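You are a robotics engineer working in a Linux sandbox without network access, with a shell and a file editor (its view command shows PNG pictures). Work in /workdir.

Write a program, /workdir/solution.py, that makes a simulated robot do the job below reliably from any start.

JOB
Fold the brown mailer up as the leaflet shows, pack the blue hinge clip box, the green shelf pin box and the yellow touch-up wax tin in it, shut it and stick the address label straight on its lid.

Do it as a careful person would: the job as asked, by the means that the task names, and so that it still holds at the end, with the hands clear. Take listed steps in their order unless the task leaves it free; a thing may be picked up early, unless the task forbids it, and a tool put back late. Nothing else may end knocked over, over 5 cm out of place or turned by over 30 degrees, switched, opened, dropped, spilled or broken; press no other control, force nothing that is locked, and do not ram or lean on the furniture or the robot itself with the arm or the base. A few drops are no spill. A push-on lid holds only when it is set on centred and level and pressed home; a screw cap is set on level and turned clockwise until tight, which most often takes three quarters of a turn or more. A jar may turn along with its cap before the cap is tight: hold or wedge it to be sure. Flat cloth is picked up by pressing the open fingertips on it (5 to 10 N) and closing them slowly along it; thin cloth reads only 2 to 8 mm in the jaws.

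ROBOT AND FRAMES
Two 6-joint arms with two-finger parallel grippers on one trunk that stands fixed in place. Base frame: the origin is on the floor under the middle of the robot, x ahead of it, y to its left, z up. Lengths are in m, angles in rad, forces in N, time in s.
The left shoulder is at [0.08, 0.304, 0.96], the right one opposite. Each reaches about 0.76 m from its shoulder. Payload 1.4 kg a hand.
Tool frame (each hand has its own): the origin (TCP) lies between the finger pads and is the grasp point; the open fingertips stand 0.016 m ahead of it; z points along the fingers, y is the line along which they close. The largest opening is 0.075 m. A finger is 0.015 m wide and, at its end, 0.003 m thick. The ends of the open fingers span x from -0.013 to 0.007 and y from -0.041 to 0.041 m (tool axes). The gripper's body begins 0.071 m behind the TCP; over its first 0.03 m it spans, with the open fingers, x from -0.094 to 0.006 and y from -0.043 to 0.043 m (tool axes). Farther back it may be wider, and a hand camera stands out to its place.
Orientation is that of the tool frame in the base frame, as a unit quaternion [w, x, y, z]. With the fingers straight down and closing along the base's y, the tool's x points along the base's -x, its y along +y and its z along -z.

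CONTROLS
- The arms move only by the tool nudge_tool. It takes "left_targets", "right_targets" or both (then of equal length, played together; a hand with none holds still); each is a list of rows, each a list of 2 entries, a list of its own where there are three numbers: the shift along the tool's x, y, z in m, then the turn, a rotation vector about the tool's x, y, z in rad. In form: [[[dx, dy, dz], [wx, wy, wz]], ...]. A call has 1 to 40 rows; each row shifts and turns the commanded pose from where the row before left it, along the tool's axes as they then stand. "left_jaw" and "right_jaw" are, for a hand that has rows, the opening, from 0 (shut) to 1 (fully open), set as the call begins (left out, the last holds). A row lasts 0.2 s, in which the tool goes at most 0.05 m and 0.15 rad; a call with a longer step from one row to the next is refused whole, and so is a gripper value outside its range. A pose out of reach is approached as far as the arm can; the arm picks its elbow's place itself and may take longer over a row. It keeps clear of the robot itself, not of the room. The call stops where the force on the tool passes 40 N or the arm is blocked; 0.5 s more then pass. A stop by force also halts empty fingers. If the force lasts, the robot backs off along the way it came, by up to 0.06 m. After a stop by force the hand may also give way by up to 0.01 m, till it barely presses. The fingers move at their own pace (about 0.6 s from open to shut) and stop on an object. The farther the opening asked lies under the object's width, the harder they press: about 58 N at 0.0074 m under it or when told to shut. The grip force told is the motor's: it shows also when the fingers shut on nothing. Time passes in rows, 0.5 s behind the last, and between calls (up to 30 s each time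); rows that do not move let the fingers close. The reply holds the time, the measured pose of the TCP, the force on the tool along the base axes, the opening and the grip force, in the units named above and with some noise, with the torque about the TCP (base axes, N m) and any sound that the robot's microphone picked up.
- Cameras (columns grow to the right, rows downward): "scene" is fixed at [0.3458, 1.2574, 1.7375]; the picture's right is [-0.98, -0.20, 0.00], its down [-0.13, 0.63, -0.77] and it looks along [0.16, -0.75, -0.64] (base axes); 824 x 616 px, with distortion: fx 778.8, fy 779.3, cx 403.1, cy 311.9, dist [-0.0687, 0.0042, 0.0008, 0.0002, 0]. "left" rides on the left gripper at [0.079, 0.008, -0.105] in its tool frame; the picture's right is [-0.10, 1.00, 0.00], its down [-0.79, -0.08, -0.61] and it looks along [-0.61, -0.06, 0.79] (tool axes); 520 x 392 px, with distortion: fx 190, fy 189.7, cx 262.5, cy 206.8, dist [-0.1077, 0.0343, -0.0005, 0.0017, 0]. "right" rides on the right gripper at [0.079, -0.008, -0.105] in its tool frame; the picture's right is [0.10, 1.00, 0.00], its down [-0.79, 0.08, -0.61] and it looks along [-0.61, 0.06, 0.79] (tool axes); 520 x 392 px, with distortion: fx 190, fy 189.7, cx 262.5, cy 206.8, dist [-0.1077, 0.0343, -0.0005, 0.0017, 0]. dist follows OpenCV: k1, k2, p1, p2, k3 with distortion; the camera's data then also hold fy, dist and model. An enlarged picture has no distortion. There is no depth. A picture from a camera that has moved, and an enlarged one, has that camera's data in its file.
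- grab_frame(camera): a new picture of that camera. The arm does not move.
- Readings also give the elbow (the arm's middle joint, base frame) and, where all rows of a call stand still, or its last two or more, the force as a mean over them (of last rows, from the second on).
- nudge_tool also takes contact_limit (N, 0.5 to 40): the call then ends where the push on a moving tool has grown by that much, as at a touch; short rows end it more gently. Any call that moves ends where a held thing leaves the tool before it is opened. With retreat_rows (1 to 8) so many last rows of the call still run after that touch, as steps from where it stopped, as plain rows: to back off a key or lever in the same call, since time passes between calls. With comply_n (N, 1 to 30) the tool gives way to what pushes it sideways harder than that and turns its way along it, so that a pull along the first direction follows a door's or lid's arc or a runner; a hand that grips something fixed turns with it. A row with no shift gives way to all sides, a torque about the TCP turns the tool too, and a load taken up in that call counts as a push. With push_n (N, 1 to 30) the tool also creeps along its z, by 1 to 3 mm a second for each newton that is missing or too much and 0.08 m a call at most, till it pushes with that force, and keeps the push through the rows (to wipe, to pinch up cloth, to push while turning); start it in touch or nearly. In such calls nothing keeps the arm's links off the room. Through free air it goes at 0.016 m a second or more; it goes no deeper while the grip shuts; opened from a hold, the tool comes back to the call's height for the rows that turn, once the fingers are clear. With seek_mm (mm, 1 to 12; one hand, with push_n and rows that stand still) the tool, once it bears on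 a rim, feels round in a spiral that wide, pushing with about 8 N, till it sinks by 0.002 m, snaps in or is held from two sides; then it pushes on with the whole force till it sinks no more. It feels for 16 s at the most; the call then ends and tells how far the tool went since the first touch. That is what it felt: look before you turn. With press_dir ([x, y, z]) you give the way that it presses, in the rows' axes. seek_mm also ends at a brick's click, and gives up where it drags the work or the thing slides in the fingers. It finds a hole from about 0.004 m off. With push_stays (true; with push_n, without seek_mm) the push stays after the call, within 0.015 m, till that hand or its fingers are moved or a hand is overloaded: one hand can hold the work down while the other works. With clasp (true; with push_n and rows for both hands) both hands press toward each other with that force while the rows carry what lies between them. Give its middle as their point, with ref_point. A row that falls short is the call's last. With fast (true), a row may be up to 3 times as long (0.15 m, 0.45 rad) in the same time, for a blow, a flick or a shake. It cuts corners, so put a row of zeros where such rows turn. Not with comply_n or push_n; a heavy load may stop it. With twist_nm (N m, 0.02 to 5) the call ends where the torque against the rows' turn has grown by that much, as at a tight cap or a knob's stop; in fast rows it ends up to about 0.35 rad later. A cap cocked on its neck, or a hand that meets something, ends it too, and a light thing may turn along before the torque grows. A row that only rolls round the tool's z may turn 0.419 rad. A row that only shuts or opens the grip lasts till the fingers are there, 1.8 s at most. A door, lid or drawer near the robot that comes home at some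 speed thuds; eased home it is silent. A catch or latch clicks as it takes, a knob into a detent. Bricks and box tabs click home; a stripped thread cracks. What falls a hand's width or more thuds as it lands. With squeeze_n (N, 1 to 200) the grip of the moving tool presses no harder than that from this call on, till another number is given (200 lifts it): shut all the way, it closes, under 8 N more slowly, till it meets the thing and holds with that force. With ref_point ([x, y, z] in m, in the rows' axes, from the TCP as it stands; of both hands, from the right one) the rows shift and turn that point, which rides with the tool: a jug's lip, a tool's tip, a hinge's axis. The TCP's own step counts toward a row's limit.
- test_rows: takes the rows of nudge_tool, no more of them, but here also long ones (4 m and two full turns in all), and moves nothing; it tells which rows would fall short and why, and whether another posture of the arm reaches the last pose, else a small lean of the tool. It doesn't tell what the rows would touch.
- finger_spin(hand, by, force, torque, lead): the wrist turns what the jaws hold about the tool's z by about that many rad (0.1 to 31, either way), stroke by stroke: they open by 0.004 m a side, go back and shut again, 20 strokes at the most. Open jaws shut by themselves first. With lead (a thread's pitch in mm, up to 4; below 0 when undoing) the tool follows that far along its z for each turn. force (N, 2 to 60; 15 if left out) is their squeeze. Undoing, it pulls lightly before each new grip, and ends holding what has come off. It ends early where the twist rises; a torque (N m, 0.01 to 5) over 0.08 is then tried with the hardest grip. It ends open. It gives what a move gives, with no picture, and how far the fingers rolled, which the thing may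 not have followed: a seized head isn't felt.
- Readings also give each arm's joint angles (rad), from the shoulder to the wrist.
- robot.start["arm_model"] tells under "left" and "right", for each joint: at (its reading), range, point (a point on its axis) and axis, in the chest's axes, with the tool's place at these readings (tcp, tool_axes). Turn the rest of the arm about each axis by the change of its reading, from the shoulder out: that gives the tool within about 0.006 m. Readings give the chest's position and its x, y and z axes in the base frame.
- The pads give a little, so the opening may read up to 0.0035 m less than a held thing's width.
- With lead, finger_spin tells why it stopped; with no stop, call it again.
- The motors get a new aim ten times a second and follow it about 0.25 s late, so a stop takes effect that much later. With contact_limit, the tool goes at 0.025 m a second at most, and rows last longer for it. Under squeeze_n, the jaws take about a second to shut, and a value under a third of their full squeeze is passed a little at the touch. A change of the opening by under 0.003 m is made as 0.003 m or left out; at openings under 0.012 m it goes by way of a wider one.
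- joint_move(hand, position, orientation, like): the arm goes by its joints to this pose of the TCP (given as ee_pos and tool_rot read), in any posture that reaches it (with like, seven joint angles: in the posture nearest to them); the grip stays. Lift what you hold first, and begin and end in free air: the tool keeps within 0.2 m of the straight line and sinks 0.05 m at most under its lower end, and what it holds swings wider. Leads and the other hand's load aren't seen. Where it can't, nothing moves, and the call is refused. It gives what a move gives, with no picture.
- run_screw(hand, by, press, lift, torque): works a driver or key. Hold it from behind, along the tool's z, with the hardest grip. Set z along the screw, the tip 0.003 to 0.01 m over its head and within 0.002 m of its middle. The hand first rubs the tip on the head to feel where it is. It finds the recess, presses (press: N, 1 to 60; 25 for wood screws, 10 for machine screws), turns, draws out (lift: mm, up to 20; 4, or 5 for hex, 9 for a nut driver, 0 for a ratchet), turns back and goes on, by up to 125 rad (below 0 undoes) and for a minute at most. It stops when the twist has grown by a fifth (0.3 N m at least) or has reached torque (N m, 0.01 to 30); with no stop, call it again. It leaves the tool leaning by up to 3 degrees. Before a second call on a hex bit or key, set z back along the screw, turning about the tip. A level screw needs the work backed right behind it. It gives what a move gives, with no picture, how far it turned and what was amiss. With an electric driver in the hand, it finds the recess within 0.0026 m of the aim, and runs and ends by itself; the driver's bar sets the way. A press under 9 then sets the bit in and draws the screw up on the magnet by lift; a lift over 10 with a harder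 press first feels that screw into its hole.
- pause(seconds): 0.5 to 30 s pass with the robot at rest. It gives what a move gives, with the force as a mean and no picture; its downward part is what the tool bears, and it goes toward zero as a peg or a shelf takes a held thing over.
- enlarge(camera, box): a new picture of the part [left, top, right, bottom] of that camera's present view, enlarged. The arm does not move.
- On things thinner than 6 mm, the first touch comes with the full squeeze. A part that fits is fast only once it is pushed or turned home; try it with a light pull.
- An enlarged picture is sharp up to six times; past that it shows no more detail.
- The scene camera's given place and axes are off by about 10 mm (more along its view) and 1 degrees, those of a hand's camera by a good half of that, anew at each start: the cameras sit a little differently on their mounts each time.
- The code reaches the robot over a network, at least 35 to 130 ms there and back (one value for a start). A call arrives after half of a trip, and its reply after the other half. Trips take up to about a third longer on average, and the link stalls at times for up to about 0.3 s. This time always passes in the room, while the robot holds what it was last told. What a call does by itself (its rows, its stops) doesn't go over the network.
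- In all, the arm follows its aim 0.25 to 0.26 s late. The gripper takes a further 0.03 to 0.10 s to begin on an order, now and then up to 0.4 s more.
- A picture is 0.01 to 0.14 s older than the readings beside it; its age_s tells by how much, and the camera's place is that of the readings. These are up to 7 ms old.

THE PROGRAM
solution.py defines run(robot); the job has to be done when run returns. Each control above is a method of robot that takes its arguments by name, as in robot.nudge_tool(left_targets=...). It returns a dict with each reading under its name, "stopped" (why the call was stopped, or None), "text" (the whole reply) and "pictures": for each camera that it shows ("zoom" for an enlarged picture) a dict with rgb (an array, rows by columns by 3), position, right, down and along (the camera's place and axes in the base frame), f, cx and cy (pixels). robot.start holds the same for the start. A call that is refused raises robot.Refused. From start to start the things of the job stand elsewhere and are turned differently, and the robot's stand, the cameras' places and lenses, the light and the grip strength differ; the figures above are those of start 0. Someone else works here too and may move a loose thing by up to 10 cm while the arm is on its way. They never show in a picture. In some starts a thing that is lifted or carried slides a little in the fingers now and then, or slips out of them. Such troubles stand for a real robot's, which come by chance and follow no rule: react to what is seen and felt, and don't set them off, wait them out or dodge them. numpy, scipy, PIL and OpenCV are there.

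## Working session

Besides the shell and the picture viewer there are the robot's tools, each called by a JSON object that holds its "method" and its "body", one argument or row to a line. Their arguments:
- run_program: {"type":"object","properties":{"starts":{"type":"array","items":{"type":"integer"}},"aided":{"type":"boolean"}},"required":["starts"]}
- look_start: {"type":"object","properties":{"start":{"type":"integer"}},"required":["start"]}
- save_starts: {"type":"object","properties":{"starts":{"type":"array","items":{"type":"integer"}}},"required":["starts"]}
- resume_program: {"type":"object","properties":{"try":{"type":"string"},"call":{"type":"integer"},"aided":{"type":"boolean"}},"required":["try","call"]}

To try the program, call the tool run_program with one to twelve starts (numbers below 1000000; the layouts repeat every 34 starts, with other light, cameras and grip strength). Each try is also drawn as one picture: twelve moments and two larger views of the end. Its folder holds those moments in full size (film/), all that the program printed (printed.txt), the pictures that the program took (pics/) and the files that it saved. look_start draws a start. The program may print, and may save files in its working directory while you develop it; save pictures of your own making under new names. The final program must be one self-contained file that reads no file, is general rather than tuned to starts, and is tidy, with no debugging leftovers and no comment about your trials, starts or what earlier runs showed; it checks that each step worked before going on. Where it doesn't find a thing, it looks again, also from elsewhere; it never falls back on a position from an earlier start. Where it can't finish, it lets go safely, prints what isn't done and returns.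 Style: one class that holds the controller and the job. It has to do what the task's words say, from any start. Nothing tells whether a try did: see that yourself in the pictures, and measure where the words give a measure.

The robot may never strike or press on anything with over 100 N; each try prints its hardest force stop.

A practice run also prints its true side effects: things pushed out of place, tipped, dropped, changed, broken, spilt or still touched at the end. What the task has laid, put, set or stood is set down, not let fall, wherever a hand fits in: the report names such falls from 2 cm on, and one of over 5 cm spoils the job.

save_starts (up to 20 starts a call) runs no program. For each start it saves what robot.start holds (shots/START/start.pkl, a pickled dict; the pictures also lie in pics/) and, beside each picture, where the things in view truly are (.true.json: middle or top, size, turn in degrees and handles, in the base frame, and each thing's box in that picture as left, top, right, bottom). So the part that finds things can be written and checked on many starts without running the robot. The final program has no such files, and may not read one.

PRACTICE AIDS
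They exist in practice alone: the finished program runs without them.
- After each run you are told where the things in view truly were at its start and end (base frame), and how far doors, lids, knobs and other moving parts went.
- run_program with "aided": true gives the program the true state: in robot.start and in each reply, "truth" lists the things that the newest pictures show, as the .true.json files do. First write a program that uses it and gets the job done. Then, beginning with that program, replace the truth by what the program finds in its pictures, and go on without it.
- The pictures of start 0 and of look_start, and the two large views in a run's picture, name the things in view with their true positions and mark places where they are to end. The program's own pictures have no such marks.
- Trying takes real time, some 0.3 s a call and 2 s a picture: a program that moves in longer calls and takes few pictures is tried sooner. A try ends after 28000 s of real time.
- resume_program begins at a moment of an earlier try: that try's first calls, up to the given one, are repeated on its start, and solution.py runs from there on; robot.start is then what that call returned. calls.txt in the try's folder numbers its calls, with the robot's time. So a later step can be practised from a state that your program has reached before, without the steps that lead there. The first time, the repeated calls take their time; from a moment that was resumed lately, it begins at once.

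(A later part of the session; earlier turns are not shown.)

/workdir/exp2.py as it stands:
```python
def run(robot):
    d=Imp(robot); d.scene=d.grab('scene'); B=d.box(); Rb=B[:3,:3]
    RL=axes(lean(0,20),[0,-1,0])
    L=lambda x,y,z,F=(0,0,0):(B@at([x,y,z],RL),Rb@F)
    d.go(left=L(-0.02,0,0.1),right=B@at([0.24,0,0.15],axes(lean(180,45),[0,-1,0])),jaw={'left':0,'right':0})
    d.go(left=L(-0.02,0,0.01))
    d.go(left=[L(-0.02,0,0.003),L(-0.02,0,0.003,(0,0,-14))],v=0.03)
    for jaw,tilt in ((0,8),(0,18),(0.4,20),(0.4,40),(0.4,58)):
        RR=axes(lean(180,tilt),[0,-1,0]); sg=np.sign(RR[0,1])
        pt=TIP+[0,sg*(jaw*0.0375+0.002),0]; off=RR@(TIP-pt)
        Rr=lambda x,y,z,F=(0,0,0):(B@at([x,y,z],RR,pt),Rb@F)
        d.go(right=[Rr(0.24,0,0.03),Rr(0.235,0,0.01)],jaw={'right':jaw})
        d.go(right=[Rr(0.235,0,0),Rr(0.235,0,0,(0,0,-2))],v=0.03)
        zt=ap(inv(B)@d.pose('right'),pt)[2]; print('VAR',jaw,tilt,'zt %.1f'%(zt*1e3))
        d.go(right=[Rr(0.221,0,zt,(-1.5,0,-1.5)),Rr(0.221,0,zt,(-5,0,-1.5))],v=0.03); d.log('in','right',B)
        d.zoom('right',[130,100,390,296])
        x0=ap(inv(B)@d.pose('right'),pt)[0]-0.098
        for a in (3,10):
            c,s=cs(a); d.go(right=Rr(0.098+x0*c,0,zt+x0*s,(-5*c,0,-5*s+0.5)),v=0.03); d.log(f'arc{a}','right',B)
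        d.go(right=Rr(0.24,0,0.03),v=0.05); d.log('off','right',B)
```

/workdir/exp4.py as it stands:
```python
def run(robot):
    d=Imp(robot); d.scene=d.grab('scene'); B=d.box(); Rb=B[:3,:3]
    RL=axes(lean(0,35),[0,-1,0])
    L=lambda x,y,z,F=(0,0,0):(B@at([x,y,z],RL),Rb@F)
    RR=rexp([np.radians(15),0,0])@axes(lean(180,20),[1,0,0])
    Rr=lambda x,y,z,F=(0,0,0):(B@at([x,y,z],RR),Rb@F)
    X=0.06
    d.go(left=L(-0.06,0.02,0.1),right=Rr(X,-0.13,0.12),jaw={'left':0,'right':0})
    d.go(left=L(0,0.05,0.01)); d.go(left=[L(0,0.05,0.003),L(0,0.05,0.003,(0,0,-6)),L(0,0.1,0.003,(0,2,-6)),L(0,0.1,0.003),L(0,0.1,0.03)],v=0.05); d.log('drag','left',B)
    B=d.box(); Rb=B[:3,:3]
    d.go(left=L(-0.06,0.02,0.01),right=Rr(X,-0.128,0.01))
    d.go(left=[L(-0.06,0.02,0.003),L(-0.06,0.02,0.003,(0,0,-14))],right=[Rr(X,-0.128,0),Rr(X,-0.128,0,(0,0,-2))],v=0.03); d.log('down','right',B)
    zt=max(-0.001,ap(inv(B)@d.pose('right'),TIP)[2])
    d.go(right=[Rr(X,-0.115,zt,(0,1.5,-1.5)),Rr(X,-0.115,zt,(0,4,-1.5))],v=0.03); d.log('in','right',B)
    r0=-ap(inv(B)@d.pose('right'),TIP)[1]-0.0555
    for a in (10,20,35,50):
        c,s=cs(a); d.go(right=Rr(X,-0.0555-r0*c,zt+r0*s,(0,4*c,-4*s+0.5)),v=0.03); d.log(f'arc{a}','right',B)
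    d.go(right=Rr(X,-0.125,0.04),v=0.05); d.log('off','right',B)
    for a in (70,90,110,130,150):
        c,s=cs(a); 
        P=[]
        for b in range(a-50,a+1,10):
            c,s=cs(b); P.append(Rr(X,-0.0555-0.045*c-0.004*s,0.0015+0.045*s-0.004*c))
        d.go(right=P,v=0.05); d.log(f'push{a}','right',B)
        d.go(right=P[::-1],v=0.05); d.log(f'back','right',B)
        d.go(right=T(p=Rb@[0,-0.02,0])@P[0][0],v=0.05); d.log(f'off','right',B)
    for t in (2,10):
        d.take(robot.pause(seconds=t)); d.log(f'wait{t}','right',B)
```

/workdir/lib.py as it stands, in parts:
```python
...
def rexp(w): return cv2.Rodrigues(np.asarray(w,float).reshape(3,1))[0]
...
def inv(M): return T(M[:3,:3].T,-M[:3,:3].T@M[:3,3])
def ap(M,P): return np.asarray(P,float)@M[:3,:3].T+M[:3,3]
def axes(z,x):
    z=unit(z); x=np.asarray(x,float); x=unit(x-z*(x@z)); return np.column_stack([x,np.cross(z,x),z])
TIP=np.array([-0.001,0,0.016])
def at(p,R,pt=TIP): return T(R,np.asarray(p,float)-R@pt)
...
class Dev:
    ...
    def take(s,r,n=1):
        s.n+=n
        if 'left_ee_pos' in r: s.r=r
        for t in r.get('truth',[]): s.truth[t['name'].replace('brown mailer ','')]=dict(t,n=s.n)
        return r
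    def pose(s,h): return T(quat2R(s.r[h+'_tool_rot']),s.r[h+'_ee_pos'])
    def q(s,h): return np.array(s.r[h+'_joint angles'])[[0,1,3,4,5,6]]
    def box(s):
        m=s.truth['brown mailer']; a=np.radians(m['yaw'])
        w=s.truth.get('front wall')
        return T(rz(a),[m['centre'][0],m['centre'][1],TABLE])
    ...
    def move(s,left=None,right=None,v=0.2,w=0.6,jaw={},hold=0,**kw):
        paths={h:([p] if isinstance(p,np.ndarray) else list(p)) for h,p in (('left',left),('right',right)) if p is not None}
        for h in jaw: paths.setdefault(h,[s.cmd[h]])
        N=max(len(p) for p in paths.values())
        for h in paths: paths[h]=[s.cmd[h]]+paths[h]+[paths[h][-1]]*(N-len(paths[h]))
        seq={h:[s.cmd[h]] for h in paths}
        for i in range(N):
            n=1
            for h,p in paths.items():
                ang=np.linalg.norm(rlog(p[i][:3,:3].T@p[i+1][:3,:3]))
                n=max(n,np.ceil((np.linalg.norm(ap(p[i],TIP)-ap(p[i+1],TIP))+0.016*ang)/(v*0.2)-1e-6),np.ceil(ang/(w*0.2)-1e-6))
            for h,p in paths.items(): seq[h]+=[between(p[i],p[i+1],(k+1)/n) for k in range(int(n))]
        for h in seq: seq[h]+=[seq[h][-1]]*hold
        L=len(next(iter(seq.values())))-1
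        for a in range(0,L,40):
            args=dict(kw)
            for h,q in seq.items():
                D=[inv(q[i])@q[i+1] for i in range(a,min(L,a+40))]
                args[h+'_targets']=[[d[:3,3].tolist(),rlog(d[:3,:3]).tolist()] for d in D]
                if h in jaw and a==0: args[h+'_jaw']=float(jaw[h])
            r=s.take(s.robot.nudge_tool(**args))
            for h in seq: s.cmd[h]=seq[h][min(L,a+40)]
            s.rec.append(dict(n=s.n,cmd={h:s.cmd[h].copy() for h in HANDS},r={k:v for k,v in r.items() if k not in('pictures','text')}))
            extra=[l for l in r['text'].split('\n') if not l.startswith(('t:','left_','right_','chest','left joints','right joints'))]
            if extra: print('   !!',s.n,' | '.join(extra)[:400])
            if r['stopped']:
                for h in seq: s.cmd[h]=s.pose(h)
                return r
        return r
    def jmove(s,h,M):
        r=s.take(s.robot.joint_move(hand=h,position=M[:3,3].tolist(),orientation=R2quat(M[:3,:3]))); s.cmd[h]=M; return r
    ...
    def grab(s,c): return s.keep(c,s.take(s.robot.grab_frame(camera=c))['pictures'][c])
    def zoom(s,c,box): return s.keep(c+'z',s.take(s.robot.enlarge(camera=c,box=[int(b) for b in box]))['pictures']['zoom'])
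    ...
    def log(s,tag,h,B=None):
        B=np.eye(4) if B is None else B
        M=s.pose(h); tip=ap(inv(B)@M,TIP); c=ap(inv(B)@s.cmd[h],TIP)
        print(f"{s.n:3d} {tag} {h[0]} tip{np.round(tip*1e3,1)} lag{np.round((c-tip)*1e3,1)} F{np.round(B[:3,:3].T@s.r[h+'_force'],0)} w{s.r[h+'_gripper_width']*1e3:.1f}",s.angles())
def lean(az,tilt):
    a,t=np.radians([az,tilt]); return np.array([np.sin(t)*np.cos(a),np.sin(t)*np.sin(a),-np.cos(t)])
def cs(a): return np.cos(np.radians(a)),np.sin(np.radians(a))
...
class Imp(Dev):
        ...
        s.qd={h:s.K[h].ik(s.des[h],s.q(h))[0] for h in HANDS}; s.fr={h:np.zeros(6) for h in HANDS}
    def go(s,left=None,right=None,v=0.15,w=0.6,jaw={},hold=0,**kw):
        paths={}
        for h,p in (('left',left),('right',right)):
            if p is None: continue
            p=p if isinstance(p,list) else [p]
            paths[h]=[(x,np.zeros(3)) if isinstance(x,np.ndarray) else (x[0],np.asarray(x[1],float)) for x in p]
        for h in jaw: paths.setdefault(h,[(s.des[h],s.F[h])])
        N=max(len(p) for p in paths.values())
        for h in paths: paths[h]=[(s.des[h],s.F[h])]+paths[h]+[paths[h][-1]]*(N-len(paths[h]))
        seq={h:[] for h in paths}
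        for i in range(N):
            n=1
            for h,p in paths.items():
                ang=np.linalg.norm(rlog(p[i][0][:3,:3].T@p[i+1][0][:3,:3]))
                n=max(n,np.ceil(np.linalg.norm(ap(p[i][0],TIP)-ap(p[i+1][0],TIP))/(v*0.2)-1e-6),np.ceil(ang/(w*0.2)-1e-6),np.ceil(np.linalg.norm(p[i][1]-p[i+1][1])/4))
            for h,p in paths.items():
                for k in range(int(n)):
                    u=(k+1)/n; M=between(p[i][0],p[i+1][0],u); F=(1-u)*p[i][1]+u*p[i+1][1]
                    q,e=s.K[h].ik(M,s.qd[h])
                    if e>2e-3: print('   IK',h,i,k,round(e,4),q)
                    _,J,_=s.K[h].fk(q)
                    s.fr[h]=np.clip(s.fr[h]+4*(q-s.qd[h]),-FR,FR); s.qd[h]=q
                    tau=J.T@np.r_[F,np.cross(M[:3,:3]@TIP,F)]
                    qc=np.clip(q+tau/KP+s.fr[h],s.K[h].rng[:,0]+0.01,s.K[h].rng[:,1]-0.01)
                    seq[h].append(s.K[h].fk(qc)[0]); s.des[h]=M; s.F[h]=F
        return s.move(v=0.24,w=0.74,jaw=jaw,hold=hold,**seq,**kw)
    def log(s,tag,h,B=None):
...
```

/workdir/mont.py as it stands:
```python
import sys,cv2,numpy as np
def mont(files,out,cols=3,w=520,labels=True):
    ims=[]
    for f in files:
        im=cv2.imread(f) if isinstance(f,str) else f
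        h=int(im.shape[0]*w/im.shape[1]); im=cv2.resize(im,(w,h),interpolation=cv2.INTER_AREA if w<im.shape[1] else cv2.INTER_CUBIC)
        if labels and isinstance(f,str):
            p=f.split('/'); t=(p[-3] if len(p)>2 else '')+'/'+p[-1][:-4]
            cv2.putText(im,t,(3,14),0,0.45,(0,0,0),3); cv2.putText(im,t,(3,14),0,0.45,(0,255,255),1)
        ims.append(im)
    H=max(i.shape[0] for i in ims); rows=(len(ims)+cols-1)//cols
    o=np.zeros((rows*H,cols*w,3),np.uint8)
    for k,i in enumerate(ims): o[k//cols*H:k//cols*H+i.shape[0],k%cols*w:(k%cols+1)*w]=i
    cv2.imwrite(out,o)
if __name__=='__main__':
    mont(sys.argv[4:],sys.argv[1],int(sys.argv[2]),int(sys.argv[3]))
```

```bash
cd /workdir; R=$(./last); head -5 $R/printed.txt; python3 - <<'E'
s=open('exp4.py').read()
s=s.replace("RR=rexp([np.radians(15),0,0])@axes(lean(180,20),[1,0,0])","RR=axes(lean(90,15),[1,0,0]); pt=TIP+[0,-np.sign(RR[1,1])*0.016,0]")
s=s.replace("B@at([x,y,z],RR)","B@at([x,y,z],RR,pt)").replace("'right':0}","'right':0.4}").replace("d.pose('right'),TIP)","d.pose('right'),pt)").replace("X=0.06","X=0.07")
s=s.replace("RL=axes(lean(0,35),[0,-1,0])","RL=axes(lean(0,25),[0,-1,0])").replace("L(-0.06,0.02,","L(-0.08,0.02,").replace("L(0,0.05,","L(0,0.0,").replace("L(0,0.1,","L(0,0.05,")
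s=s.replace("(0,0,-2))]","(0,0,-3))]").replace("(0,1.5,-1.5)","(0,3,-3)").replace("(0,4,-1.5)","(0,5,-3)").replace("    zt=max(-0.001,ap(inv(B)@d.pose('right'),pt)[2])","    zt=ap(inv(B)@d.pose('right'),pt)[2]")
s=s.replace("    for a in (70,","    d.go(right=B@at([X,-0.125,0.04],RR),jaw={'right':0},hold=3); pt=TIP\n    for a in (70,")
open('exp4.py','w').write(s)
E
./mk exp4.py
```

```text
   IK left 2 4 0.0032 [0.4064 1.5615 0.2403 1.1196 0.9927 0.3716]
   IK left 3 0 0.0032 [0.4064 1.5615 0.2403 1.1196 0.9927 0.3716]
   IK left 3 1 0.0032 [0.4064 1.5615 0.2403 1.1196 0.9927 0.3716]
   IK left 4 0 0.0033 [0.4064 1.5442 0.2403 1.1365 0.9927 0.3719]
   IK left 4 1 0.0035 [0.4064 1.5268 0.2403 1.1529 0.9927 0.3724]
```

{"method": "run_program", "body": {
  "starts": [32],
  "aided": true
}}

```text
start 32: the program ran to its end; ended at 59 s after 30 calls; force stops 0; side effects: sp box is still touched; picture: runs/013_start32/film.png
truly, at the start (base frame, m): brown mailer middle [0.418, -0.009, 0.741], turned -96.0 degrees; blue hinge clip box middle [0.505, 0.387, 0.749], turned 174.0 degrees; brown mailer inside top [0.422, -0.01, 0.743], turned -96.0 degrees; green shelf pin box middle [0.487, 0.286, 0.748], turned 15.0 degrees; yellow touch-up wax tin middle [0.572, 0.26, 0.748], turned -102.0 degrees; address label middle [0.525, -0.321, 0.815], turned -111.0 degrees; brown mailer left front ear middle [0.347, 0.118, 0.741], turned to -0.0 degrees (shut 90.0, open 0.0); brown mailer left inner wall middle [0.438, 0.183, 0.741], turned to 0.0 degrees (shut 90.0, open 0.0); brown mailer left wall top middle [0.434, 0.151, 0.741], turned to 0.0 degrees (shut 90.0, open 0.0); brown mailer right inner wall middle [0.399, -0.202, 0.741], turned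 to 0.0 degrees (shut 90.0, open 0.0); brown mailer left outer wall middle [0.431, 0.118, 0.741], turned to -0.0 degrees (shut 90.0, open 0.0); label feeder middle [0.565, -0.336, 0.777], turned -111.0 degrees; brown mailer right wall top middle [0.403, -0.17, 0.741], turned to 0.0 degrees (shut 90.0, open 0.0); brown mailer right front ear middle [0.323, -0.12, 0.741], turned to -0.0 degrees (shut 90.0, open 0.0); brown mailer front wall middle [0.334, -0.001, 0.741], turned to 0.0 degrees (shut 90.0, open 0.0); brown mailer left back ear middle [0.513, 0.101, 0.741], turned to 0.0 degrees (shut 90.0, open 0.0)
truly, at the end (base frame, m): brown mailer middle [0.451, -0.018, 0.741], turned -94.0 degrees; blue hinge clip box middle [0.505, 0.387, 0.749], turned 174.0 degrees; brown mailer inside top [0.455, -0.019, 0.743], turned -94.0 degrees; green shelf pin box middle [0.487, 0.286, 0.748], turned 15.0 degrees; yellow touch-up wax tin middle [0.572, 0.26, 0.748], turned -102.0 degrees; address label middle [0.525, -0.321, 0.815], turned -111.0 degrees; brown mailer left outer wall middle [0.459, 0.109, 0.742], turned to 0.0 degrees (shut 90.0, open 0.0); brown mailer right front ear middle [0.36, -0.132, 0.742], turned to 0.0 degrees (shut 90.0, open 0.0); brown mailer left back ear middle [0.542, 0.096, 0.742], turned to 0.0 degrees (shut 90.0, open 0.0); brown mailer left wall top middle [0.461, 0.142, 0.742], turned to -0.0 degrees (shut 90.0, open 0.0); brown mailer front wall middle [0.367, -0.013, 0.742], turned to -0.0 degrees (shut 90.0, open 0.0); brown mailer left front ear middle [0.375, 0.106, 0.742], turned to 0.0 degrees (shut 90.0, open 0.0); brown mailer left inner wall middle [0.463, 0.174, 0.742], turned to -0.0 degrees (shut 90.0, open 0.0); brown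 mailer back wall middle [0.536, -0.024, 0.741], turned to 0.0 degrees (shut 90.0, open 0.0); brown mailer right outer wall middle [0.443, -0.146, 0.742], turned to 0.0 degrees (shut 90.0, open 0.0); brown mailer right wall top middle [0.441, -0.179, 0.742], turned to -0.0 degrees (shut 90.0, open 0.0)
truly, parts that move: brown mailer left front ear turns from 90 (shut) to 0 (open) degrees: -0 at the start, -0 to -0 on the way, 0 at the end; brown mailer left inner wall turns from 90 (shut) to 0 (open) degrees: 0 at the start, 0 to 0 on the way, -0 at the end; brown mailer left wall top turns from 90 (shut) to 0 (open) degrees: 0 at the start, 0 to 0 on the way, -0 at the end; brown mailer right inner wall turns from 90 (shut) to 0 (open) degrees: 0 at the start, 0 to 0 on the way, 0 at the end; brown mailer left outer wall turns from 90 (shut) to 0 (open) degrees: -0 at the start, -0 to -0 on the way, 0 at the end; brown mailer right wall top turns from 90 (shut) to 0 (open) degrees: 0 at the start, 0 to 0 on the way, -0 at the end; brown mailer right front ear turns from 90 (shut) to 0 (open) degrees: -0 at the start, -0 to -0 on the way, 0 at the end; brown mailer front wall turns from 90 (shut) to 0 (open) degrees: 0 at the start, 0 to 0 on the way, -0 at the end
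  4 drag l tip[1 48 28] err[1.0 -1.5 -1.6] F[-0.5 -0.2 -0.0]  box=[0.448, -0.017, 0.742] -96.0 t0
  6 down r tip[70 -113 4] err[0.5 -0.2 0.1] F[-0.1 0.4 -3.7]  box=[0.448, -0.017, 0.741] -96.0 t0
  7 in r tip[69 -95 5] err[-0.5 4.3 0.9] F[-0.2 4.3 -2.6]  box=[0.449, -0.017, 0.741] -95.0 t0
  8 arc10 r tip[66 -79 19] err[-3.8 15.4 5.5] F[-0.3 1.0 1.8]  box=[0.451, -0.018, 0.741] -94.0 t0
  9 arc20 r tip[63 -73 29] err[-6.9 18.8 5.4] F[0.1 0.1 0.8]  box=[0.451, -0.018, 0.741] -94.0 t0
 10 arc35 r tip[67 -71 38] err[-3.0 14.5 1.9] F[-0.1 -0.4 1.1]  box=[0.451, -0.018, 0.741] -94.0 t0
 11 arc50 r tip[68 -66 45] err[-1.6 9.5 -1.4] F[-0.1 -0.1 0.4]  box=[0.451, -0.018, 0.741] -94.0 t0
 12 off r tip[68 -107 45] err[-1.9 2.7 0.7] F[0.1 -0.6 0.5]  box=[0.451, -0.018, 0.741] -94.0 t0
 14 push70 r tip[71 -75 41] err[1.0 -0.6 -1.6] F[-0.1 -0.5 1.7]  box=[0.451, -0.018, 0.741] -94.0 t0
 15 back r tip[71 -100 12] err[0.7 -0.8 -0.9] F[-0.1 0.2 -0.4]  box=[0.451, -0.018, 0.741] -94.0 t0
 16 off r tip[71 -119 13] err[1.2 0.2 -0.2] F[-0.1 0.0 -0.2]  box=[0.451, -0.018, 0.741] -94.0 t0
 17 push90 r tip[71 -60 45] err[1.3 -0.6 -1.5] F[-0.0 -0.7 1.8]  box=[0.451, -0.018, 0.741] -94.0 t0
 18 back r tip[69 -92 27] err[-1.1 0.8 0.1] F[0.2 -0.2 0.3]  box=[0.451, -0.018, 0.741] -94.0 t0
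 19 off r tip[71 -112 27] err[0.7 0.4 -0.7] F[-0.2 -0.5 1.6]  box=[0.451, -0.018, 0.741] -94.0 t0
 20 push110 r tip[72 -45 44] err[1.7 -1.3 -1.2] F[-0.2 -0.3 0.9]  box=[0.451, -0.018, 0.741] -94.0 t0
 21 back r tip[70 -81 38] err[0.1 0.5 -0.3] F[-0.0 0.2 -0.7]  box=[0.451, -0.018, 0.741] -94.0 t0
 22 off r tip[70 -100 37] err[0.2 1.0 -1.2] F[-0.0 0.0 -0.3]  box=[0.451, -0.018, 0.741] -94.0 t0
 23 push130 r tip[72 -30 37] err[1.5 -0.6 -1.3] F[-0.1 -0.4 1.0]  box=[0.451, -0.018, 0.741] -94.0 t0
 24 back r tip[70 -67 44] err[0.1 0.1 -0.9] F[-0.0 -0.2 0.3]  box=[0.451, -0.018, 0.741] -94.0 t0
 25 off r tip[71 -88 44] err[0.7 -0.4 -0.9] F[0.0 -0.3 0.7]  box=[0.451, -0.018, 0.741] -94.0 t0
 26 push150 r tip[72 -19 26] err[1.9 -0.3 -1.2] F[-0.3 -0.3 1.2]  box=[0.451, -0.018, 0.741] -94.0 t0
 27 back r tip[71 -50 46] err[1.4 1.6 -0.8] F[-0.2 -0.5 1.1]  box=[0.451, -0.018, 0.741] -94.0 t0
 28 off r tip[71 -72 45] err[1.5 -0.5 -1.3] F[-0.2 -0.4 1.3]  box=[0.451, -0.018, 0.741] -94.0 t0
 29 wait2 r tip[72 -72 45] err[1.5 -0.6 -1.4] F[-0.2 -0.4 1.3]  box=[0.451, -0.018, 0.741] -94.0 t0
 30 wait10 r tip[71 -73 45] err[1.5 -1.3 -1.4] F[-0.1 -0.3 1.2]  box=[0.451, -0.018, 0.741] -94.0 t0
```

```bash
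cd /workdir
cat > exp4.py <<'E'
def run(robot):
    d=Imp(robot); d.scene=d.grab('scene'); B=d.box(); Rb=B[:3,:3]
    RL=axes(lean(20,35),[0,-1,0])
    L=lambda x,y,z,F=(0,0,0):(B@at([x,y,z],RL),Rb@F)
    RR=axes(lean(100,50),[1,0,0])
    Rr=lambda x,y,z,F=(0,0,0):(B@at([x,y,z],RR),Rb@F)
    X=0.04
    d.go(left=L(0,0.04,0.1),jaw={'left':0,'right':0})
    d.go(left=L(0,0.04,0.01)); d.go(left=[L(0,0.04,0.003),L(0,0.04,0.003,(0,0,-6)),L(0,0.0,0.003,(0,-2,-6)),L(0,0.0,0.003),L(0,0.0,0.03)],v=0.05); d.log('drag','left',B)
    B=d.box(); Rb=B[:3,:3]
    d.go(left=L(-0.04,0.02,0.01),right=[Rr(X,-0.14,0.1),Rr(X,-0.135,-0.015)])
    d.go(left=[L(-0.04,0.02,0.003),L(-0.04,0.02,0.003,(0,0,-14))],right=Rr(X,-0.1,-0.015),v=0.05); d.log('down','right',B)
    def P(b):
        c,s=cs(b); return Rr(X,-0.0555-0.045*c-0.004*s,0.0015+0.045*s-0.004*c)
    for a in (15,30,50,70,90,110,130,150):
        lo=max(-10,a-60)
        d.go(right=[P(b) for b in range(lo,a+1,5)],v=0.1,hold=3); d.log(f'push{a}','right',B)
        d.go(right=[P(b) for b in range(a,lo-1,-5)],v=0.1); d.log(f'back','right',B)
    for t in (2,10):
        d.take(robot.pause(seconds=t)); d.log(f'wait{t}','right',B)
E
./mk exp4.py
```

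```text
(no output)
```

{"method": "run_program", "body": {
  "starts": [32],
  "aided": true
}}

```text
start 32: the program ran to its end; ended at 78 s after 24 calls; force stops 0; side effects: sp box is still touched; picture: runs/014_start32/film.png
truly, at the start (base frame, m): brown mailer middle [0.418, -0.009, 0.741], turned -96.0 degrees; blue hinge clip box middle [0.505, 0.387, 0.749], turned 174.0 degrees; brown mailer inside top [0.422, -0.01, 0.743], turned -96.0 degrees; green shelf pin box middle [0.487, 0.286, 0.748], turned 15.0 degrees; yellow touch-up wax tin middle [0.572, 0.26, 0.748], turned -102.0 degrees; address label middle [0.525, -0.321, 0.815], turned -111.0 degrees; brown mailer left front ear middle [0.347, 0.118, 0.741], turned to -0.0 degrees (shut 90.0, open 0.0); brown mailer left inner wall middle [0.438, 0.183, 0.741], turned to 0.0 degrees (shut 90.0, open 0.0); brown mailer left wall top middle [0.434, 0.151, 0.741], turned to 0.0 degrees (shut 90.0, open 0.0); brown mailer right inner wall middle [0.399, -0.202, 0.741], turned to 0.0 degrees (shut 90.0, open 0.0); brown mailer left outer wall middle [0.431, 0.118, 0.741], turned to -0.0 degrees (shut 90.0, open 0.0); label feeder middle [0.565, -0.336, 0.777], turned -111.0 degrees; brown mailer right wall top middle [0.403, -0.17, 0.741], turned to 0.0 degrees (shut 90.0, open 0.0); brown mailer right front ear middle [0.323, -0.12, 0.741], turned to -0.0 degrees (shut 90.0, open 0.0); brown mailer front wall middle [0.334, -0.001, 0.741], turned to 0.0 degrees (shut 90.0, open 0.0); brown mailer left back ear middle [0.513, 0.101, 0.741], turned to 0.0 degrees (shut 90.0, open 0.0)
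truly, at the end (base frame, m): brown mailer middle [0.395, -0.007, 0.741], turned -96.0 degrees; blue hinge clip box middle [0.505, 0.387, 0.749], turned 174.0 degrees; brown mailer inside top [0.399, -0.007, 0.743], turned -96.0 degrees; green shelf pin box middle [0.487, 0.286, 0.748], turned 15.0 degrees; yellow touch-up wax tin middle [0.572, 0.26, 0.748], turned -102.0 degrees; address label middle [0.525, -0.321, 0.815], turned -111.0 degrees; brown mailer left outer wall middle [0.407, 0.12, 0.741], turned to 0.0 degrees (shut 90.0, open 0.0); brown mailer back wall middle [0.48, -0.015, 0.741], turned to 0.0 degrees (shut 90.0, open 0.0); brown mailer left back ear middle [0.489, 0.104, 0.742], turned to 0.0 degrees (shut 90.0, open 0.0); brown mailer front wall middle [0.31, 0.001, 0.742], turned to 0.0 degrees (shut 90.0, open 0.0); brown mailer left wall top middle [0.41, 0.153, 0.741], turned to 0.0 degrees (shut 90.0, open 0.0); brown mailer left front ear middle [0.323, 0.12, 0.742], turned to 0.0 degrees (shut 90.0, open 0.0); brown mailer left inner wall middle [0.413, 0.185, 0.741], turned to -0.0 degrees (shut 90.0, open 0.0); brown mailer lid middle [0.562, -0.023, 0.741], turned to -0.0 degrees (shut 90.0, open 0.0); brown mailer left lid wing middle [0.573, 0.085, 0.742], turned to 0.0 degrees (shut 90.0, open 0.0); brown mailer right outer wall middle [0.382, -0.134, 0.741], turned to -0.0 degrees (shut 90.0, open 0.0)
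truly, parts that move: brown mailer left front ear turns from 90 (shut) to 0 (open) degrees: -0 at the start, -0 to -0 on the way, 0 at the end; brown mailer left inner wall turns from 90 (shut) to 0 (open) degrees: 0 at the start, 0 to 0 on the way, -0 at the end; brown mailer left wall top turns from 90 (shut) to 0 (open) degrees: 0 at the start, 0 to 0 on the way, 0 at the end; brown mailer right inner wall turns from 90 (shut) to 0 (open) degrees: 0 at the start, 0 to 0 on the way, 0 at the end; brown mailer left outer wall turns from 90 (shut) to 0 (open) degrees: -0 at the start, -0 to -0 on the way, 0 at the end; brown mailer right wall top turns from 90 (shut) to 0 (open) degrees: 0 at the start, 0 to 0 on the way, 0 at the end; brown mailer right front ear turns from 90 (shut) to 0 (open) degrees: -0 at the start, -0 to -0 on the way, 0 at the end; brown mailer front wall turns from 90 (shut) to 0 (open) degrees: 0 at the start, 0 to 0 on the way, 0 at the end
  4 drag l tip[-1 2 30] err[-0.7 2.1 -0.1] F[-0.2 -0.5 0.7]  box=[0.395, -0.007, 0.741] -96.0 t0
   !! 5 right hand out of reach, approached as far as the arm can: row 16 (row 16: the arm would meet the robot's body; short by 0.025 m and 0.017 rad)
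  6 down r tip[44 -105 93] err[4.4 -5.1 107.9] F[-19.9 29.7 -16.2]  box=[0.395, -0.007, 0.741] -96.0 t0
  7 push15 r tip[44 -105 118] err[4.4 -4.8 108.4] F[-20.5 30.6 -16.7]  box=[0.395, -0.007, 0.741] -96.0 t0
  8 back r tip[36 -103 103] err[-4.3 -3.9 113.2] F[-20.2 29.9 -15.8]  box=[0.395, -0.007, 0.741] -96.0 t0
  9 push30 r tip[44 -102 129] err[3.8 -5.4 108.6] F[-21.0 32.7 -18.0]  box=[0.395, -0.007, 0.741] -96.0 t0
 10 back r tip[37 -103 101] err[-3.2 -4.1 111.4] F[-19.9 29.7 -15.8]  box=[0.395, -0.007, 0.741] -96.0 t0
 11 push50 r tip[42 -94 143] err[2.3 -6.3 109.2] F[-20.8 34.2 -18.4]  box=[0.395, -0.007, 0.741] -96.0 t0
 12 back r tip[37 -104 102] err[-2.7 -4.5 111.9] F[-20.3 30.5 -16.5]  box=[0.395, -0.007, 0.741] -96.0 t0
 13 push70 r tip[39 -79 155] err[-1.3 -4.8 112.4] F[-20.2 34.7 -17.4]  box=[0.395, -0.007, 0.741] -96.0 t0
 14 back r tip[36 -105 118] err[-3.9 -4.9 112.8] F[-21.1 32.1 -17.7]  box=[0.395, -0.007, 0.741] -96.0 t0
 15 push90 r tip[39 -65 158] err[-1.4 -5.1 111.4] F[-19.3 34.9 -16.4]  box=[0.395, -0.007, 0.741] -96.0 t0
 16 back r tip[41 -102 132] err[1.3 -5.8 111.2] F[-21.1 33.3 -18.4]  box=[0.395, -0.007, 0.741] -96.0 t0
 17 push110 r tip[40 -49 157] err[-0.1 -4.9 111.7] F[-17.7 33.3 -14.3]  box=[0.395, -0.007, 0.741] -96.0 t0
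 18 back r tip[42 -93 143] err[1.8 -5.7 110.0] F[-20.7 33.7 -17.8]  box=[0.395, -0.007, 0.741] -96.0 t0
 19 push130 r tip[42 -35 149] err[1.8 -5.5 110.8] F[-16.9 32.9 -13.3]  box=[0.395, -0.007, 0.741] -96.0 t0
 20 back r tip[42 -80 152] err[1.9 -5.7 110.1] F[-20.1 34.4 -17.1]  box=[0.395, -0.007, 0.741] -96.0 t0
 21 push150 r tip[39 -23 141] err[-1.0 -4.0 113.6] F[-15.8 31.0 -11.3]  box=[0.395, -0.007, 0.741] -96.0 t0
 22 back r tip[40 -65 158] err[0.4 -5.3 111.7] F[-19.4 35.0 -16.3]  box=[0.395, -0.007, 0.741] -96.0 t0
 23 wait2 r tip[40 -65 158] err[0.3 -5.4 111.7] F[-19.4 35.0 -16.3]  box=[0.395, -0.007, 0.741] -96.0 t0
 24 wait10 r tip[40 -65 158] err[0.2 -5.5 112.0] F[-19.4 35.0 -16.4]  box=[0.395, -0.007, 0.741] -96.0 t0
```

```bash
cd /workdir; python3 - <<'E'
s=open('lib.py').read()
s=s.replace("""            if r['stopped']:
                for h in seq: s.cmd[h]=s.pose(h)
                return r
""","""            bad=[h for h in seq if r['stopped'] or h+' hand out of reach' in r['text']]
            for h in bad: s.resync(h)
            if bad: return r
""").replace("    def jmove(s,h,M):","    def resync(s,h): s.cmd[h]=s.pose(h)\n    def jmove(s,h,M):")
s=s.replace("    def go(s,left","""    def resync(s,h):
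        s.cmd[h]=s.pose(h); s.des[h]=s.pose(h); s.F[h]=np.zeros(3); s.qd[h]=s.q(h); s.fr[h]=np.zeros(6)
    def go(s,left""")
open('lib.py','w').write(s)
s=open('exp4.py').read()
s=s.replace("RR=axes(lean(100,50),[1,0,0])","RR=axes(lean(130,35),[1,-.3,0])").replace("X=0.04","X=0.05")
open('exp4.py','w').write(s)
E
./mk exp4.py
```

```text
(no output)
```

{"method": "run_program", "body": {
  "starts": [32],
  "aided": true
}}

```text
start 32: the program ran to its end; ended at 79 s after 24 calls; force stops 0; side effects: sp box is still touched; picture: runs/015_start32/film.png
truly, at the start (base frame, m): brown mailer middle [0.418, -0.009, 0.741], turned -96.0 degrees; blue hinge clip box middle [0.505, 0.387, 0.749], turned 174.0 degrees; brown mailer inside top [0.422, -0.01, 0.743], turned -96.0 degrees; green shelf pin box middle [0.487, 0.286, 0.748], turned 15.0 degrees; yellow touch-up wax tin middle [0.572, 0.26, 0.748], turned -102.0 degrees; address label middle [0.525, -0.321, 0.815], turned -111.0 degrees; brown mailer left front ear middle [0.347, 0.118, 0.741], turned to -0.0 degrees (shut 90.0, open 0.0); brown mailer left inner wall middle [0.438, 0.183, 0.741], turned to 0.0 degrees (shut 90.0, open 0.0); brown mailer left wall top middle [0.434, 0.151, 0.741], turned to 0.0 degrees (shut 90.0, open 0.0); brown mailer right inner wall middle [0.399, -0.202, 0.741], turned to 0.0 degrees (shut 90.0, open 0.0); brown mailer left outer wall middle [0.431, 0.118, 0.741], turned to -0.0 degrees (shut 90.0, open 0.0); label feeder middle [0.565, -0.336, 0.777], turned -111.0 degrees; brown mailer right wall top middle [0.403, -0.17, 0.741], turned to 0.0 degrees (shut 90.0, open 0.0); brown mailer right front ear middle [0.323, -0.12, 0.741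], turned to -0.0 degrees (shut 90.0, open 0.0); brown mailer front wall middle [0.334, -0.001, 0.741], turned to 0.0 degrees (shut 90.0, open 0.0); brown mailer left back ear middle [0.513, 0.101, 0.741], turned to 0.0 degrees (shut 90.0, open 0.0)
truly, at the end (base frame, m): brown mailer middle [0.405, -0.007, 0.741], turned -94.0 degrees; blue hinge clip box middle [0.505, 0.387, 0.749], turned 174.0 degrees; brown mailer inside top [0.409, -0.007, 0.743], turned -94.0 degrees; green shelf pin box middle [0.487, 0.286, 0.748], turned 15.0 degrees; yellow touch-up wax tin middle [0.572, 0.26, 0.748], turned -102.0 degrees; address label middle [0.525, -0.321, 0.815], turned -111.0 degrees; brown mailer left outer wall middle [0.414, 0.121, 0.741], turned to 0.0 degrees (shut 90.0, open 0.0); brown mailer front wall middle [0.321, -0.001, 0.741], turned to 0.0 degrees (shut 90.0, open 0.0); brown mailer right front ear middle [0.313, -0.12, 0.742], turned to 0.0 degrees (shut 90.0, open 0.0); brown mailer back wall middle [0.49, -0.013, 0.741], turned to -0.0 degrees (shut 90.0, open 0.0); brown mailer left back ear middle [0.497, 0.106, 0.742], turned to 0.0 degrees (shut 90.0, open 0.0); brown mailer left front ear middle [0.33, 0.118, 0.742], turned to 0.0 degrees (shut 90.0, open 0.0); brown mailer left wall top middle [0.417, 0.154, 0.741], turned to 0.0 degrees (shut 90.0, open 0.0); brown mailer right outer wall middle [0.396, -0.135, 0.741], turned to -0.0 degrees (shut 90.0, open 0.0); brown mailer right wall top middle [0.394, -0.167, 0.741], turned to 0.0 degrees (shut 90.0, open 0.0); brown mailer left inner wall middle [0.419, 0.186, 0.741], turned to -0.0 degrees (shut 90.0, open 0.0)
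truly, parts that move: brown mailer left front ear turns from 90 (shut) to 0 (open) degrees: -0 at the start, -0 to -0 on the way, 0 at the end; brown mailer left inner wall turns from 90 (shut) to 0 (open) degrees: 0 at the start, 0 to 0 on the way, -0 at the end; brown mailer left wall top turns from 90 (shut) to 0 (open) degrees: 0 at the start, 0 to 0 on the way, 0 at the end; brown mailer right inner wall turns from 90 (shut) to 0 (open) degrees: 0 at the start, 0 to 0 on the way, 0 at the end; brown mailer left outer wall turns from 90 (shut) to 0 (open) degrees: -0 at the start, -0 to -0 on the way, 0 at the end; brown mailer right wall top turns from 90 (shut) to 0 (open) degrees: 0 at the start, 0 to 0 on the way, 0 at the end; brown mailer right front ear turns from 90 (shut) to 0 (open) degrees: -0 at the start, -0 to -0 on the way, 0 at the end; brown mailer front wall turns from 90 (shut) to 0 (open) degrees: 0 at the start, 0 to 1.2 on the way, 0 at the end
  4 drag l tip[-1 0 28] err[-1.4 0.1 -1.9] F[-0.4 -0.3 1.2]  box=[0.395, -0.007, 0.741] -95.0 t0
  6 down r tip[52 -102 -14] err[2.1 -2.4 0.5] F[-0.9 1.5 -1.9]  box=[0.405, -0.007, 0.741] -94.0 t0
  7 push15 r tip[48 -101 12] err[-1.5 -1.2 2.4] F[-0.6 1.3 -0.9] fw=1 box=[0.405, -0.007, 0.741] -94.0 t0
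  8 back r tip[48 -100 5] err[-1.9 -1.4 15.4] F[-7.0 10.6 -19.2]  box=[0.405, -0.007, 0.741] -94.0 t0
  9 push30 r tip[49 -96 24] err[-0.7 0.7 3.2] F[-0.9 1.3 -2.3]  box=[0.405, -0.007, 0.741] -94.0 t0
 10 back r tip[53 -100 5] err[2.7 -1.1 15.2] F[-8.0 11.8 -22.1]  box=[0.405, -0.007, 0.742] -94.0 t0
 11 push50 r tip[49 -88 37] err[-1.4 -0.5 3.3] F[-0.9 1.6 -2.3]  box=[0.405, -0.007, 0.741] -94.0 t0
 12 back r tip[52 -100 5] err[2.0 -1.0 15.3] F[-7.0 10.0 -17.8]  box=[0.405, -0.007, 0.742] -94.0 t0
 13 push70 r tip[50 -75 46] err[-0.3 -0.2 3.7] F[-1.2 1.9 -3.0]  box=[0.405, -0.007, 0.741] -94.0 t0
 14 back r tip[52 -102 7] err[1.5 -1.1 1.2] F[-1.3 1.8 -3.0]  box=[0.405, -0.007, 0.741] -94.0 t0
 15 push90 r tip[51 -60 47] err[0.8 -0.5 0.7] F[-0.8 1.1 -1.4]  box=[0.405, -0.007, 0.741] -94.0 t0
 16 back r tip[51 -97 22] err[1.1 -0.8 1.4] F[-1.1 1.4 -2.1]  box=[0.405, -0.007, 0.741] -94.0 t0
 17 push110 r tip[51 -44 46] err[0.6 -0.2 1.3] F[-0.5 0.8 -1.0]  box=[0.405, -0.007, 0.741] -94.0 t0
 18 back r tip[51 -87 34] err[1.5 0.4 0.7] F[-0.7 0.6 -0.8]  box=[0.405, -0.007, 0.741] -94.0 t0
 19 push130 r tip[51 -31 39] err[1.0 -1.4 0.8] F[-1.4 2.2 -3.1]  box=[0.405, -0.007, 0.741] -94.0 t0
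 20 back r tip[50 -74 45] err[0.0 0.4 3.1] F[-1.3 1.8 -3.5]  box=[0.405, -0.007, 0.741] -94.0 t0
 21 push150 r tip[52 -20 28] err[1.8 -1.3 0.6] F[-1.0 1.4 -2.4]  box=[0.405, -0.007, 0.741] -94.0 t0
 22 back r tip[49 -58 50] err[-0.6 1.9 3.1] F[-0.5 0.5 -1.0]  box=[0.405, -0.007, 0.741] -94.0 t0
 23 wait2 r tip[50 -58 49] err[-0.2 1.6 2.8] F[-0.7 1.0 -1.8]  box=[0.405, -0.007, 0.741] -94.0 t0
 24 wait10 r tip[50 -59 49] err[-0.0 0.7 2.9] F[-0.6 0.8 -1.7]  box=[0.405, -0.007, 0.741] -94.0 t0
```

```bash
cd /workdir; cat > exp4.py <<'E'
def run(robot):
    d=Imp(robot); d.scene=d.grab('scene'); B=d.box(); Rb=B[:3,:3]
    RL=axes(lean(20,35),[0,-1,0])
    L=lambda x,y,z,F=(0,0,0):(B@at([x,y,z],RL),Rb@F)
    RR=axes(lean(90,20),[1,0,0]); pt=TIP+[0,-np.sign(RR[1,1])*0.016,0]
    Rr=lambda x,y,z,F=(0,0,0):(B@at([x,y,z],RR,pt),Rb@F)
    X=0.03
    d.go(left=L(0,0.0,0.1),jaw={'left':0,'right':0.4})
    d.go(left=L(0,0.0,0.01)); d.go(left=[L(0,0.0,0.003),L(0,0.0,0.003,(0,0,-6)),L(0,0.04,0.003,(0,2,-6)),L(0,0.04,0.003),L(0,0.04,0.03)],v=0.05); d.log('drag','left',B)
    B=d.box(); Rb=B[:3,:3]
    d.go(left=L(0.0,0.04,0.01),right=[Rr(X,-0.128,0.1),Rr(X,-0.128,0.01)])
    d.go(left=[L(0,0.04,0.003),L(0,0.04,0.003,(0,-3,-20))],right=[Rr(X,-0.128,0),Rr(X,-0.128,0,(0,0,-3))],v=0.03); d.log('down','right',B)
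    zt=ap(inv(B)@d.pose('right'),pt)[2]
    d.go(right=[Rr(X,-0.113,zt,(0,3,-3)),Rr(X,-0.113,zt,(0,10,-3))],left=L(0,0.04,0.003,(0,-6,-20)),v=0.03); d.log('in','right',B)
    r0=-ap(inv(B)@d.pose('right'),pt)[1]-0.0555
    for a in (5,10,20,35,50):
        c,s=cs(a); d.go(right=Rr(X,-0.0555-r0*c,zt+r0*s,(0,10*c+2*s,-10*s+2*c)),v=0.03); d.log(f'arc{a}','right',B)
        if a in(5,20): d.zoom('right',[130,100,390,296])
    d.go(right=[Rr(X,-0.0555-r0*c,zt+r0*s),Rr(X,-0.125,0.04)],left=L(0,0.04,0.003,(0,0,-14)),v=0.05); d.log('off','right',B)
    d.go(right=B@at([X,-0.135,0.04],RR),jaw={'right':0},hold=3); pt=TIP; RR=axes(lean(90,35),[1,0,0])
    def P(b):
        c,s=cs(b); return Rr(X,-0.0555-0.045*c-0.004*s,0.0015+0.045*s-0.004*c)
    d.go(right=Rr(X,-0.125,0.01))
    for a in (70,90,110,130,150):
        lo=max(15,a-70)
        d.go(right=[P(b) for b in range(lo,a+1,5)],v=0.1,hold=3); d.log(f'push{a}','right',B)
        d.go(right=[P(b) for b in range(a,lo-1,-5)],v=0.1); d.log(f'back','right',B)
    for t in (2,10):
        d.take(robot.pause(seconds=t)); d.log(f'wait{t}','right',B)
E
./mk exp4.py
```

```text
(no output)
```

{"method": "run_program", "body": {
  "starts": [32],
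  "aided": true
}}

```text
start 32: the program ran to its end; ended at 77 s after 29 calls; force stops 0; side effects: sp box is still touched; picture: runs/016_start32/film.png
truly, at the start (base frame, m): brown mailer middle [0.418, -0.009, 0.741], turned -96.0 degrees; blue hinge clip box middle [0.505, 0.387, 0.749], turned 174.0 degrees; brown mailer inside top [0.422, -0.01, 0.743], turned -96.0 degrees; green shelf pin box middle [0.487, 0.286, 0.748], turned 15.0 degrees; yellow touch-up wax tin middle [0.572, 0.26, 0.748], turned -102.0 degrees; address label middle [0.525, -0.321, 0.815], turned -111.0 degrees; brown mailer left front ear middle [0.347, 0.118, 0.741], turned to -0.0 degrees (shut 90.0, open 0.0); brown mailer left inner wall middle [0.438, 0.183, 0.741], turned to 0.0 degrees (shut 90.0, open 0.0); brown mailer left wall top middle [0.434, 0.151, 0.741], turned to 0.0 degrees (shut 90.0, open 0.0); brown mailer right inner wall middle [0.399, -0.202, 0.741], turned to 0.0 degrees (shut 90.0, open 0.0); brown mailer left outer wall middle [0.431, 0.118, 0.741], turned to -0.0 degrees (shut 90.0, open 0.0); label feeder middle [0.565, -0.336, 0.777], turned -111.0 degrees; brown mailer right wall top middle [0.403, -0.17, 0.741], turned to 0.0 degrees (shut 90.0, open 0.0); brown mailer right front ear middle [0.323, -0.12, 0.741], turned to -0.0 degrees (shut 90.0, open 0.0); brown mailer front wall middle [0.334, -0.001, 0.741], turned to 0.0 degrees (shut 90.0, open 0.0); brown mailer left back ear middle [0.513, 0.101, 0.741], turned to 0.0 degrees (shut 90.0, open 0.0)
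truly, at the end (base frame, m): brown mailer middle [0.438, -0.016, 0.741], turned -96.0 degrees; blue hinge clip box middle [0.505, 0.387, 0.749], turned 174.0 degrees; brown mailer inside top [0.442, -0.016, 0.743], turned -96.0 degrees; green shelf pin box middle [0.487, 0.286, 0.748], turned 15.0 degrees; yellow touch-up wax tin middle [0.572, 0.26, 0.748], turned -102.0 degrees; address label middle [0.525, -0.321, 0.815], turned -111.0 degrees; brown mailer back wall middle [0.523, -0.024, 0.741], turned to 0.0 degrees (shut 90.0, open 0.0); brown mailer front wall middle [0.354, -0.007, 0.742], turned to 0.3 degrees (shut 90.0, open 0.0); brown mailer right front ear middle [0.343, -0.126, 0.742], turned to 0.0 degrees (shut 90.0, open 0.0); brown mailer left outer wall middle [0.451, 0.112, 0.741], turned to 0.0 degrees (shut 90.0, open 0.0); brown mailer left back ear middle [0.533, 0.095, 0.742], turned to 0.0 degrees (shut 90.0, open 0.0); brown mailer right outer wall middle [0.426, -0.143, 0.742], turned to 0.0 degrees (shut 90.0, open 0.0); brown mailer lid middle [0.606, -0.032, 0.741], turned to -0.0 degrees (shut 90.0, open 0.0); brown mailer right back ear middle [0.51, -0.143, 0.742], turned to 0.0 degrees (shut 90.0, open 0.0); brown mailer left wall top middle [0.454, 0.144, 0.742], turned to -0.0 degrees (shut 90.0, open 0.0); brown mailer left front ear middle [0.367, 0.111, 0.742], turned to 0.0 degrees (shut 90.0, open 0.0)
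truly, parts that move: brown mailer left front ear turns from 90 (shut) to 0 (open) degrees: -0 at the start, -0 to -0 on the way, 0 at the end; brown mailer left inner wall turns from 90 (shut) to 0 (open) degrees: 0 at the start, 0 to 0 on the way, 0 at the end; brown mailer left wall top turns from 90 (shut) to 0 (open) degrees: 0 at the start, 0 to 0 on the way, -0 at the end; brown mailer right inner wall turns from 90 (shut) to 0 (open) degrees: 0 at the start, 0 to 0 on the way, 0 at the end; brown mailer left outer wall turns from 90 (shut) to 0 (open) degrees: -0 at the start, -0 to -0 on the way, 0 at the end; brown mailer right wall top turns from 90 (shut) to 0 (open) degrees: 0 at the start, 0 to 0 on the way, -0 at the end; brown mailer right front ear turns from 90 (shut) to 0 (open) degrees: -0 at the start, -0 to -0 on the way, 0 at the end; brown mailer front wall turns from 90 (shut) to 0 (open) degrees: 0 at the start, 0 to 4.7 on the way, 0.3 at the end
  4 drag l tip[1 39 29] err[0.7 -1.5 -0.7] F[-0.2 -0.0 -0.3]  box=[0.438, -0.016, 0.742] -96.0 t0
  6 down r tip[30 -113 6] err[0.4 -0.4 0.8] F[-0.0 0.6 -4.4]  box=[0.438, -0.016, 0.741] -96.0 t0
  7 in r tip[31 -95 7] err[0.6 2.9 1.0] F[-0.3 9.4 -1.8]  box=[0.438, -0.016, 0.741] -96.0 t0
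  8 arc5 r tip[30 -94 9] err[0.4 0.8 -1.6] F[0.0 9.7 1.6] fw=1 box=[0.438, -0.016, 0.741] -96.0 t0
 10 arc10 r tip[30 -94 13] err[0.5 0.5 -2.9] F[0.0 9.5 1.7] fw=5 box=[0.438, -0.016, 0.741] -96.0 t0
 11 arc20 r tip[32 -92 16] err[1.9 -0.2 -8.5] F[0.1 8.3 1.9]  box=[0.438, -0.016, 0.741] -96.0 t0
 13 arc35 r tip[24 -46 47] err[-5.9 39.6 9.3] F[0.2 -0.6 0.6]  box=[0.438, -0.016, 0.741] -96.0 t0
 14 arc50 r tip[28 -48 48] err[-1.9 27.2 -0.5] F[-0.0 0.1 0.1]  box=[0.438, -0.016, 0.741] -96.0 t0
 15 off r tip[30 -109 45] err[-0.1 0.6 -0.6] F[-0.2 0.2 0.2]  box=[0.438, -0.016, 0.741] -96.0 t0
 18 push70 r tip[32 -76 41] err[1.8 -1.0 -1.0] F[-0.0 -0.5 0.7]  box=[0.438, -0.016, 0.741] -96.0 t0
 19 back r tip[30 -101 8] err[0.2 -1.2 -0.9] F[-0.1 0.3 0.0]  box=[0.438, -0.016, 0.741] -96.0 t0
 20 push90 r tip[32 -60 46] err[2.0 -0.6 -0.4] F[-0.3 -0.3 0.8]  box=[0.438, -0.016, 0.741] -96.0 t0
 21 back r tip[29 -100 12] err[-0.7 -0.5 -1.1] F[-0.3 0.5 -0.1]  box=[0.438, -0.016, 0.741] -96.0 t0
 22 push110 r tip[30 -45 44] err[0.2 -0.8 -1.5] F[-0.2 0.9 -0.9]  box=[0.438, -0.016, 0.741] -96.0 t0
 23 back r tip[29 -92 26] err[-1.0 0.4 -1.1] F[0.1 -0.5 0.9]  box=[0.438, -0.016, 0.741] -96.0 t0
 24 push130 r tip[34 -35 36] err[3.6 -5.6 -3.0] F[-0.6 2.6 -1.7]  box=[0.438, -0.016, 0.741] -96.0 t0
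 25 back r tip[27 -81 39] err[-2.7 0.7 0.3] F[-0.1 0.9 -1.0]  box=[0.438, -0.016, 0.741] -96.0 t0
 26 push150 r tip[34 -21 24] err[4.4 -2.8 -3.3] F[-1.0 1.5 -0.8]  box=[0.438, -0.016, 0.741] -96.0 t0
 27 back r tip[27 -67 45] err[-2.8 0.5 -0.6] F[-0.2 1.4 -1.4]  box=[0.438, -0.016, 0.741] -96.0 t0
 28 wait2 r tip[27 -67 45] err[-2.7 0.4 -0.5] F[-0.2 1.4 -1.4]  box=[0.438, -0.016, 0.741] -96.0 t0
 29 wait10 r tip[27 -67 45] err[-2.6 0.1 -0.4] F[-0.1 1.7 -1.8]  box=[0.438, -0.016, 0.741] -96.0 t0
```

```bash
cd /workdir; R=$(./last); python3 mont.py v/a.png 2 700 $R/p*rightz.png
```

```text
(no output)
```

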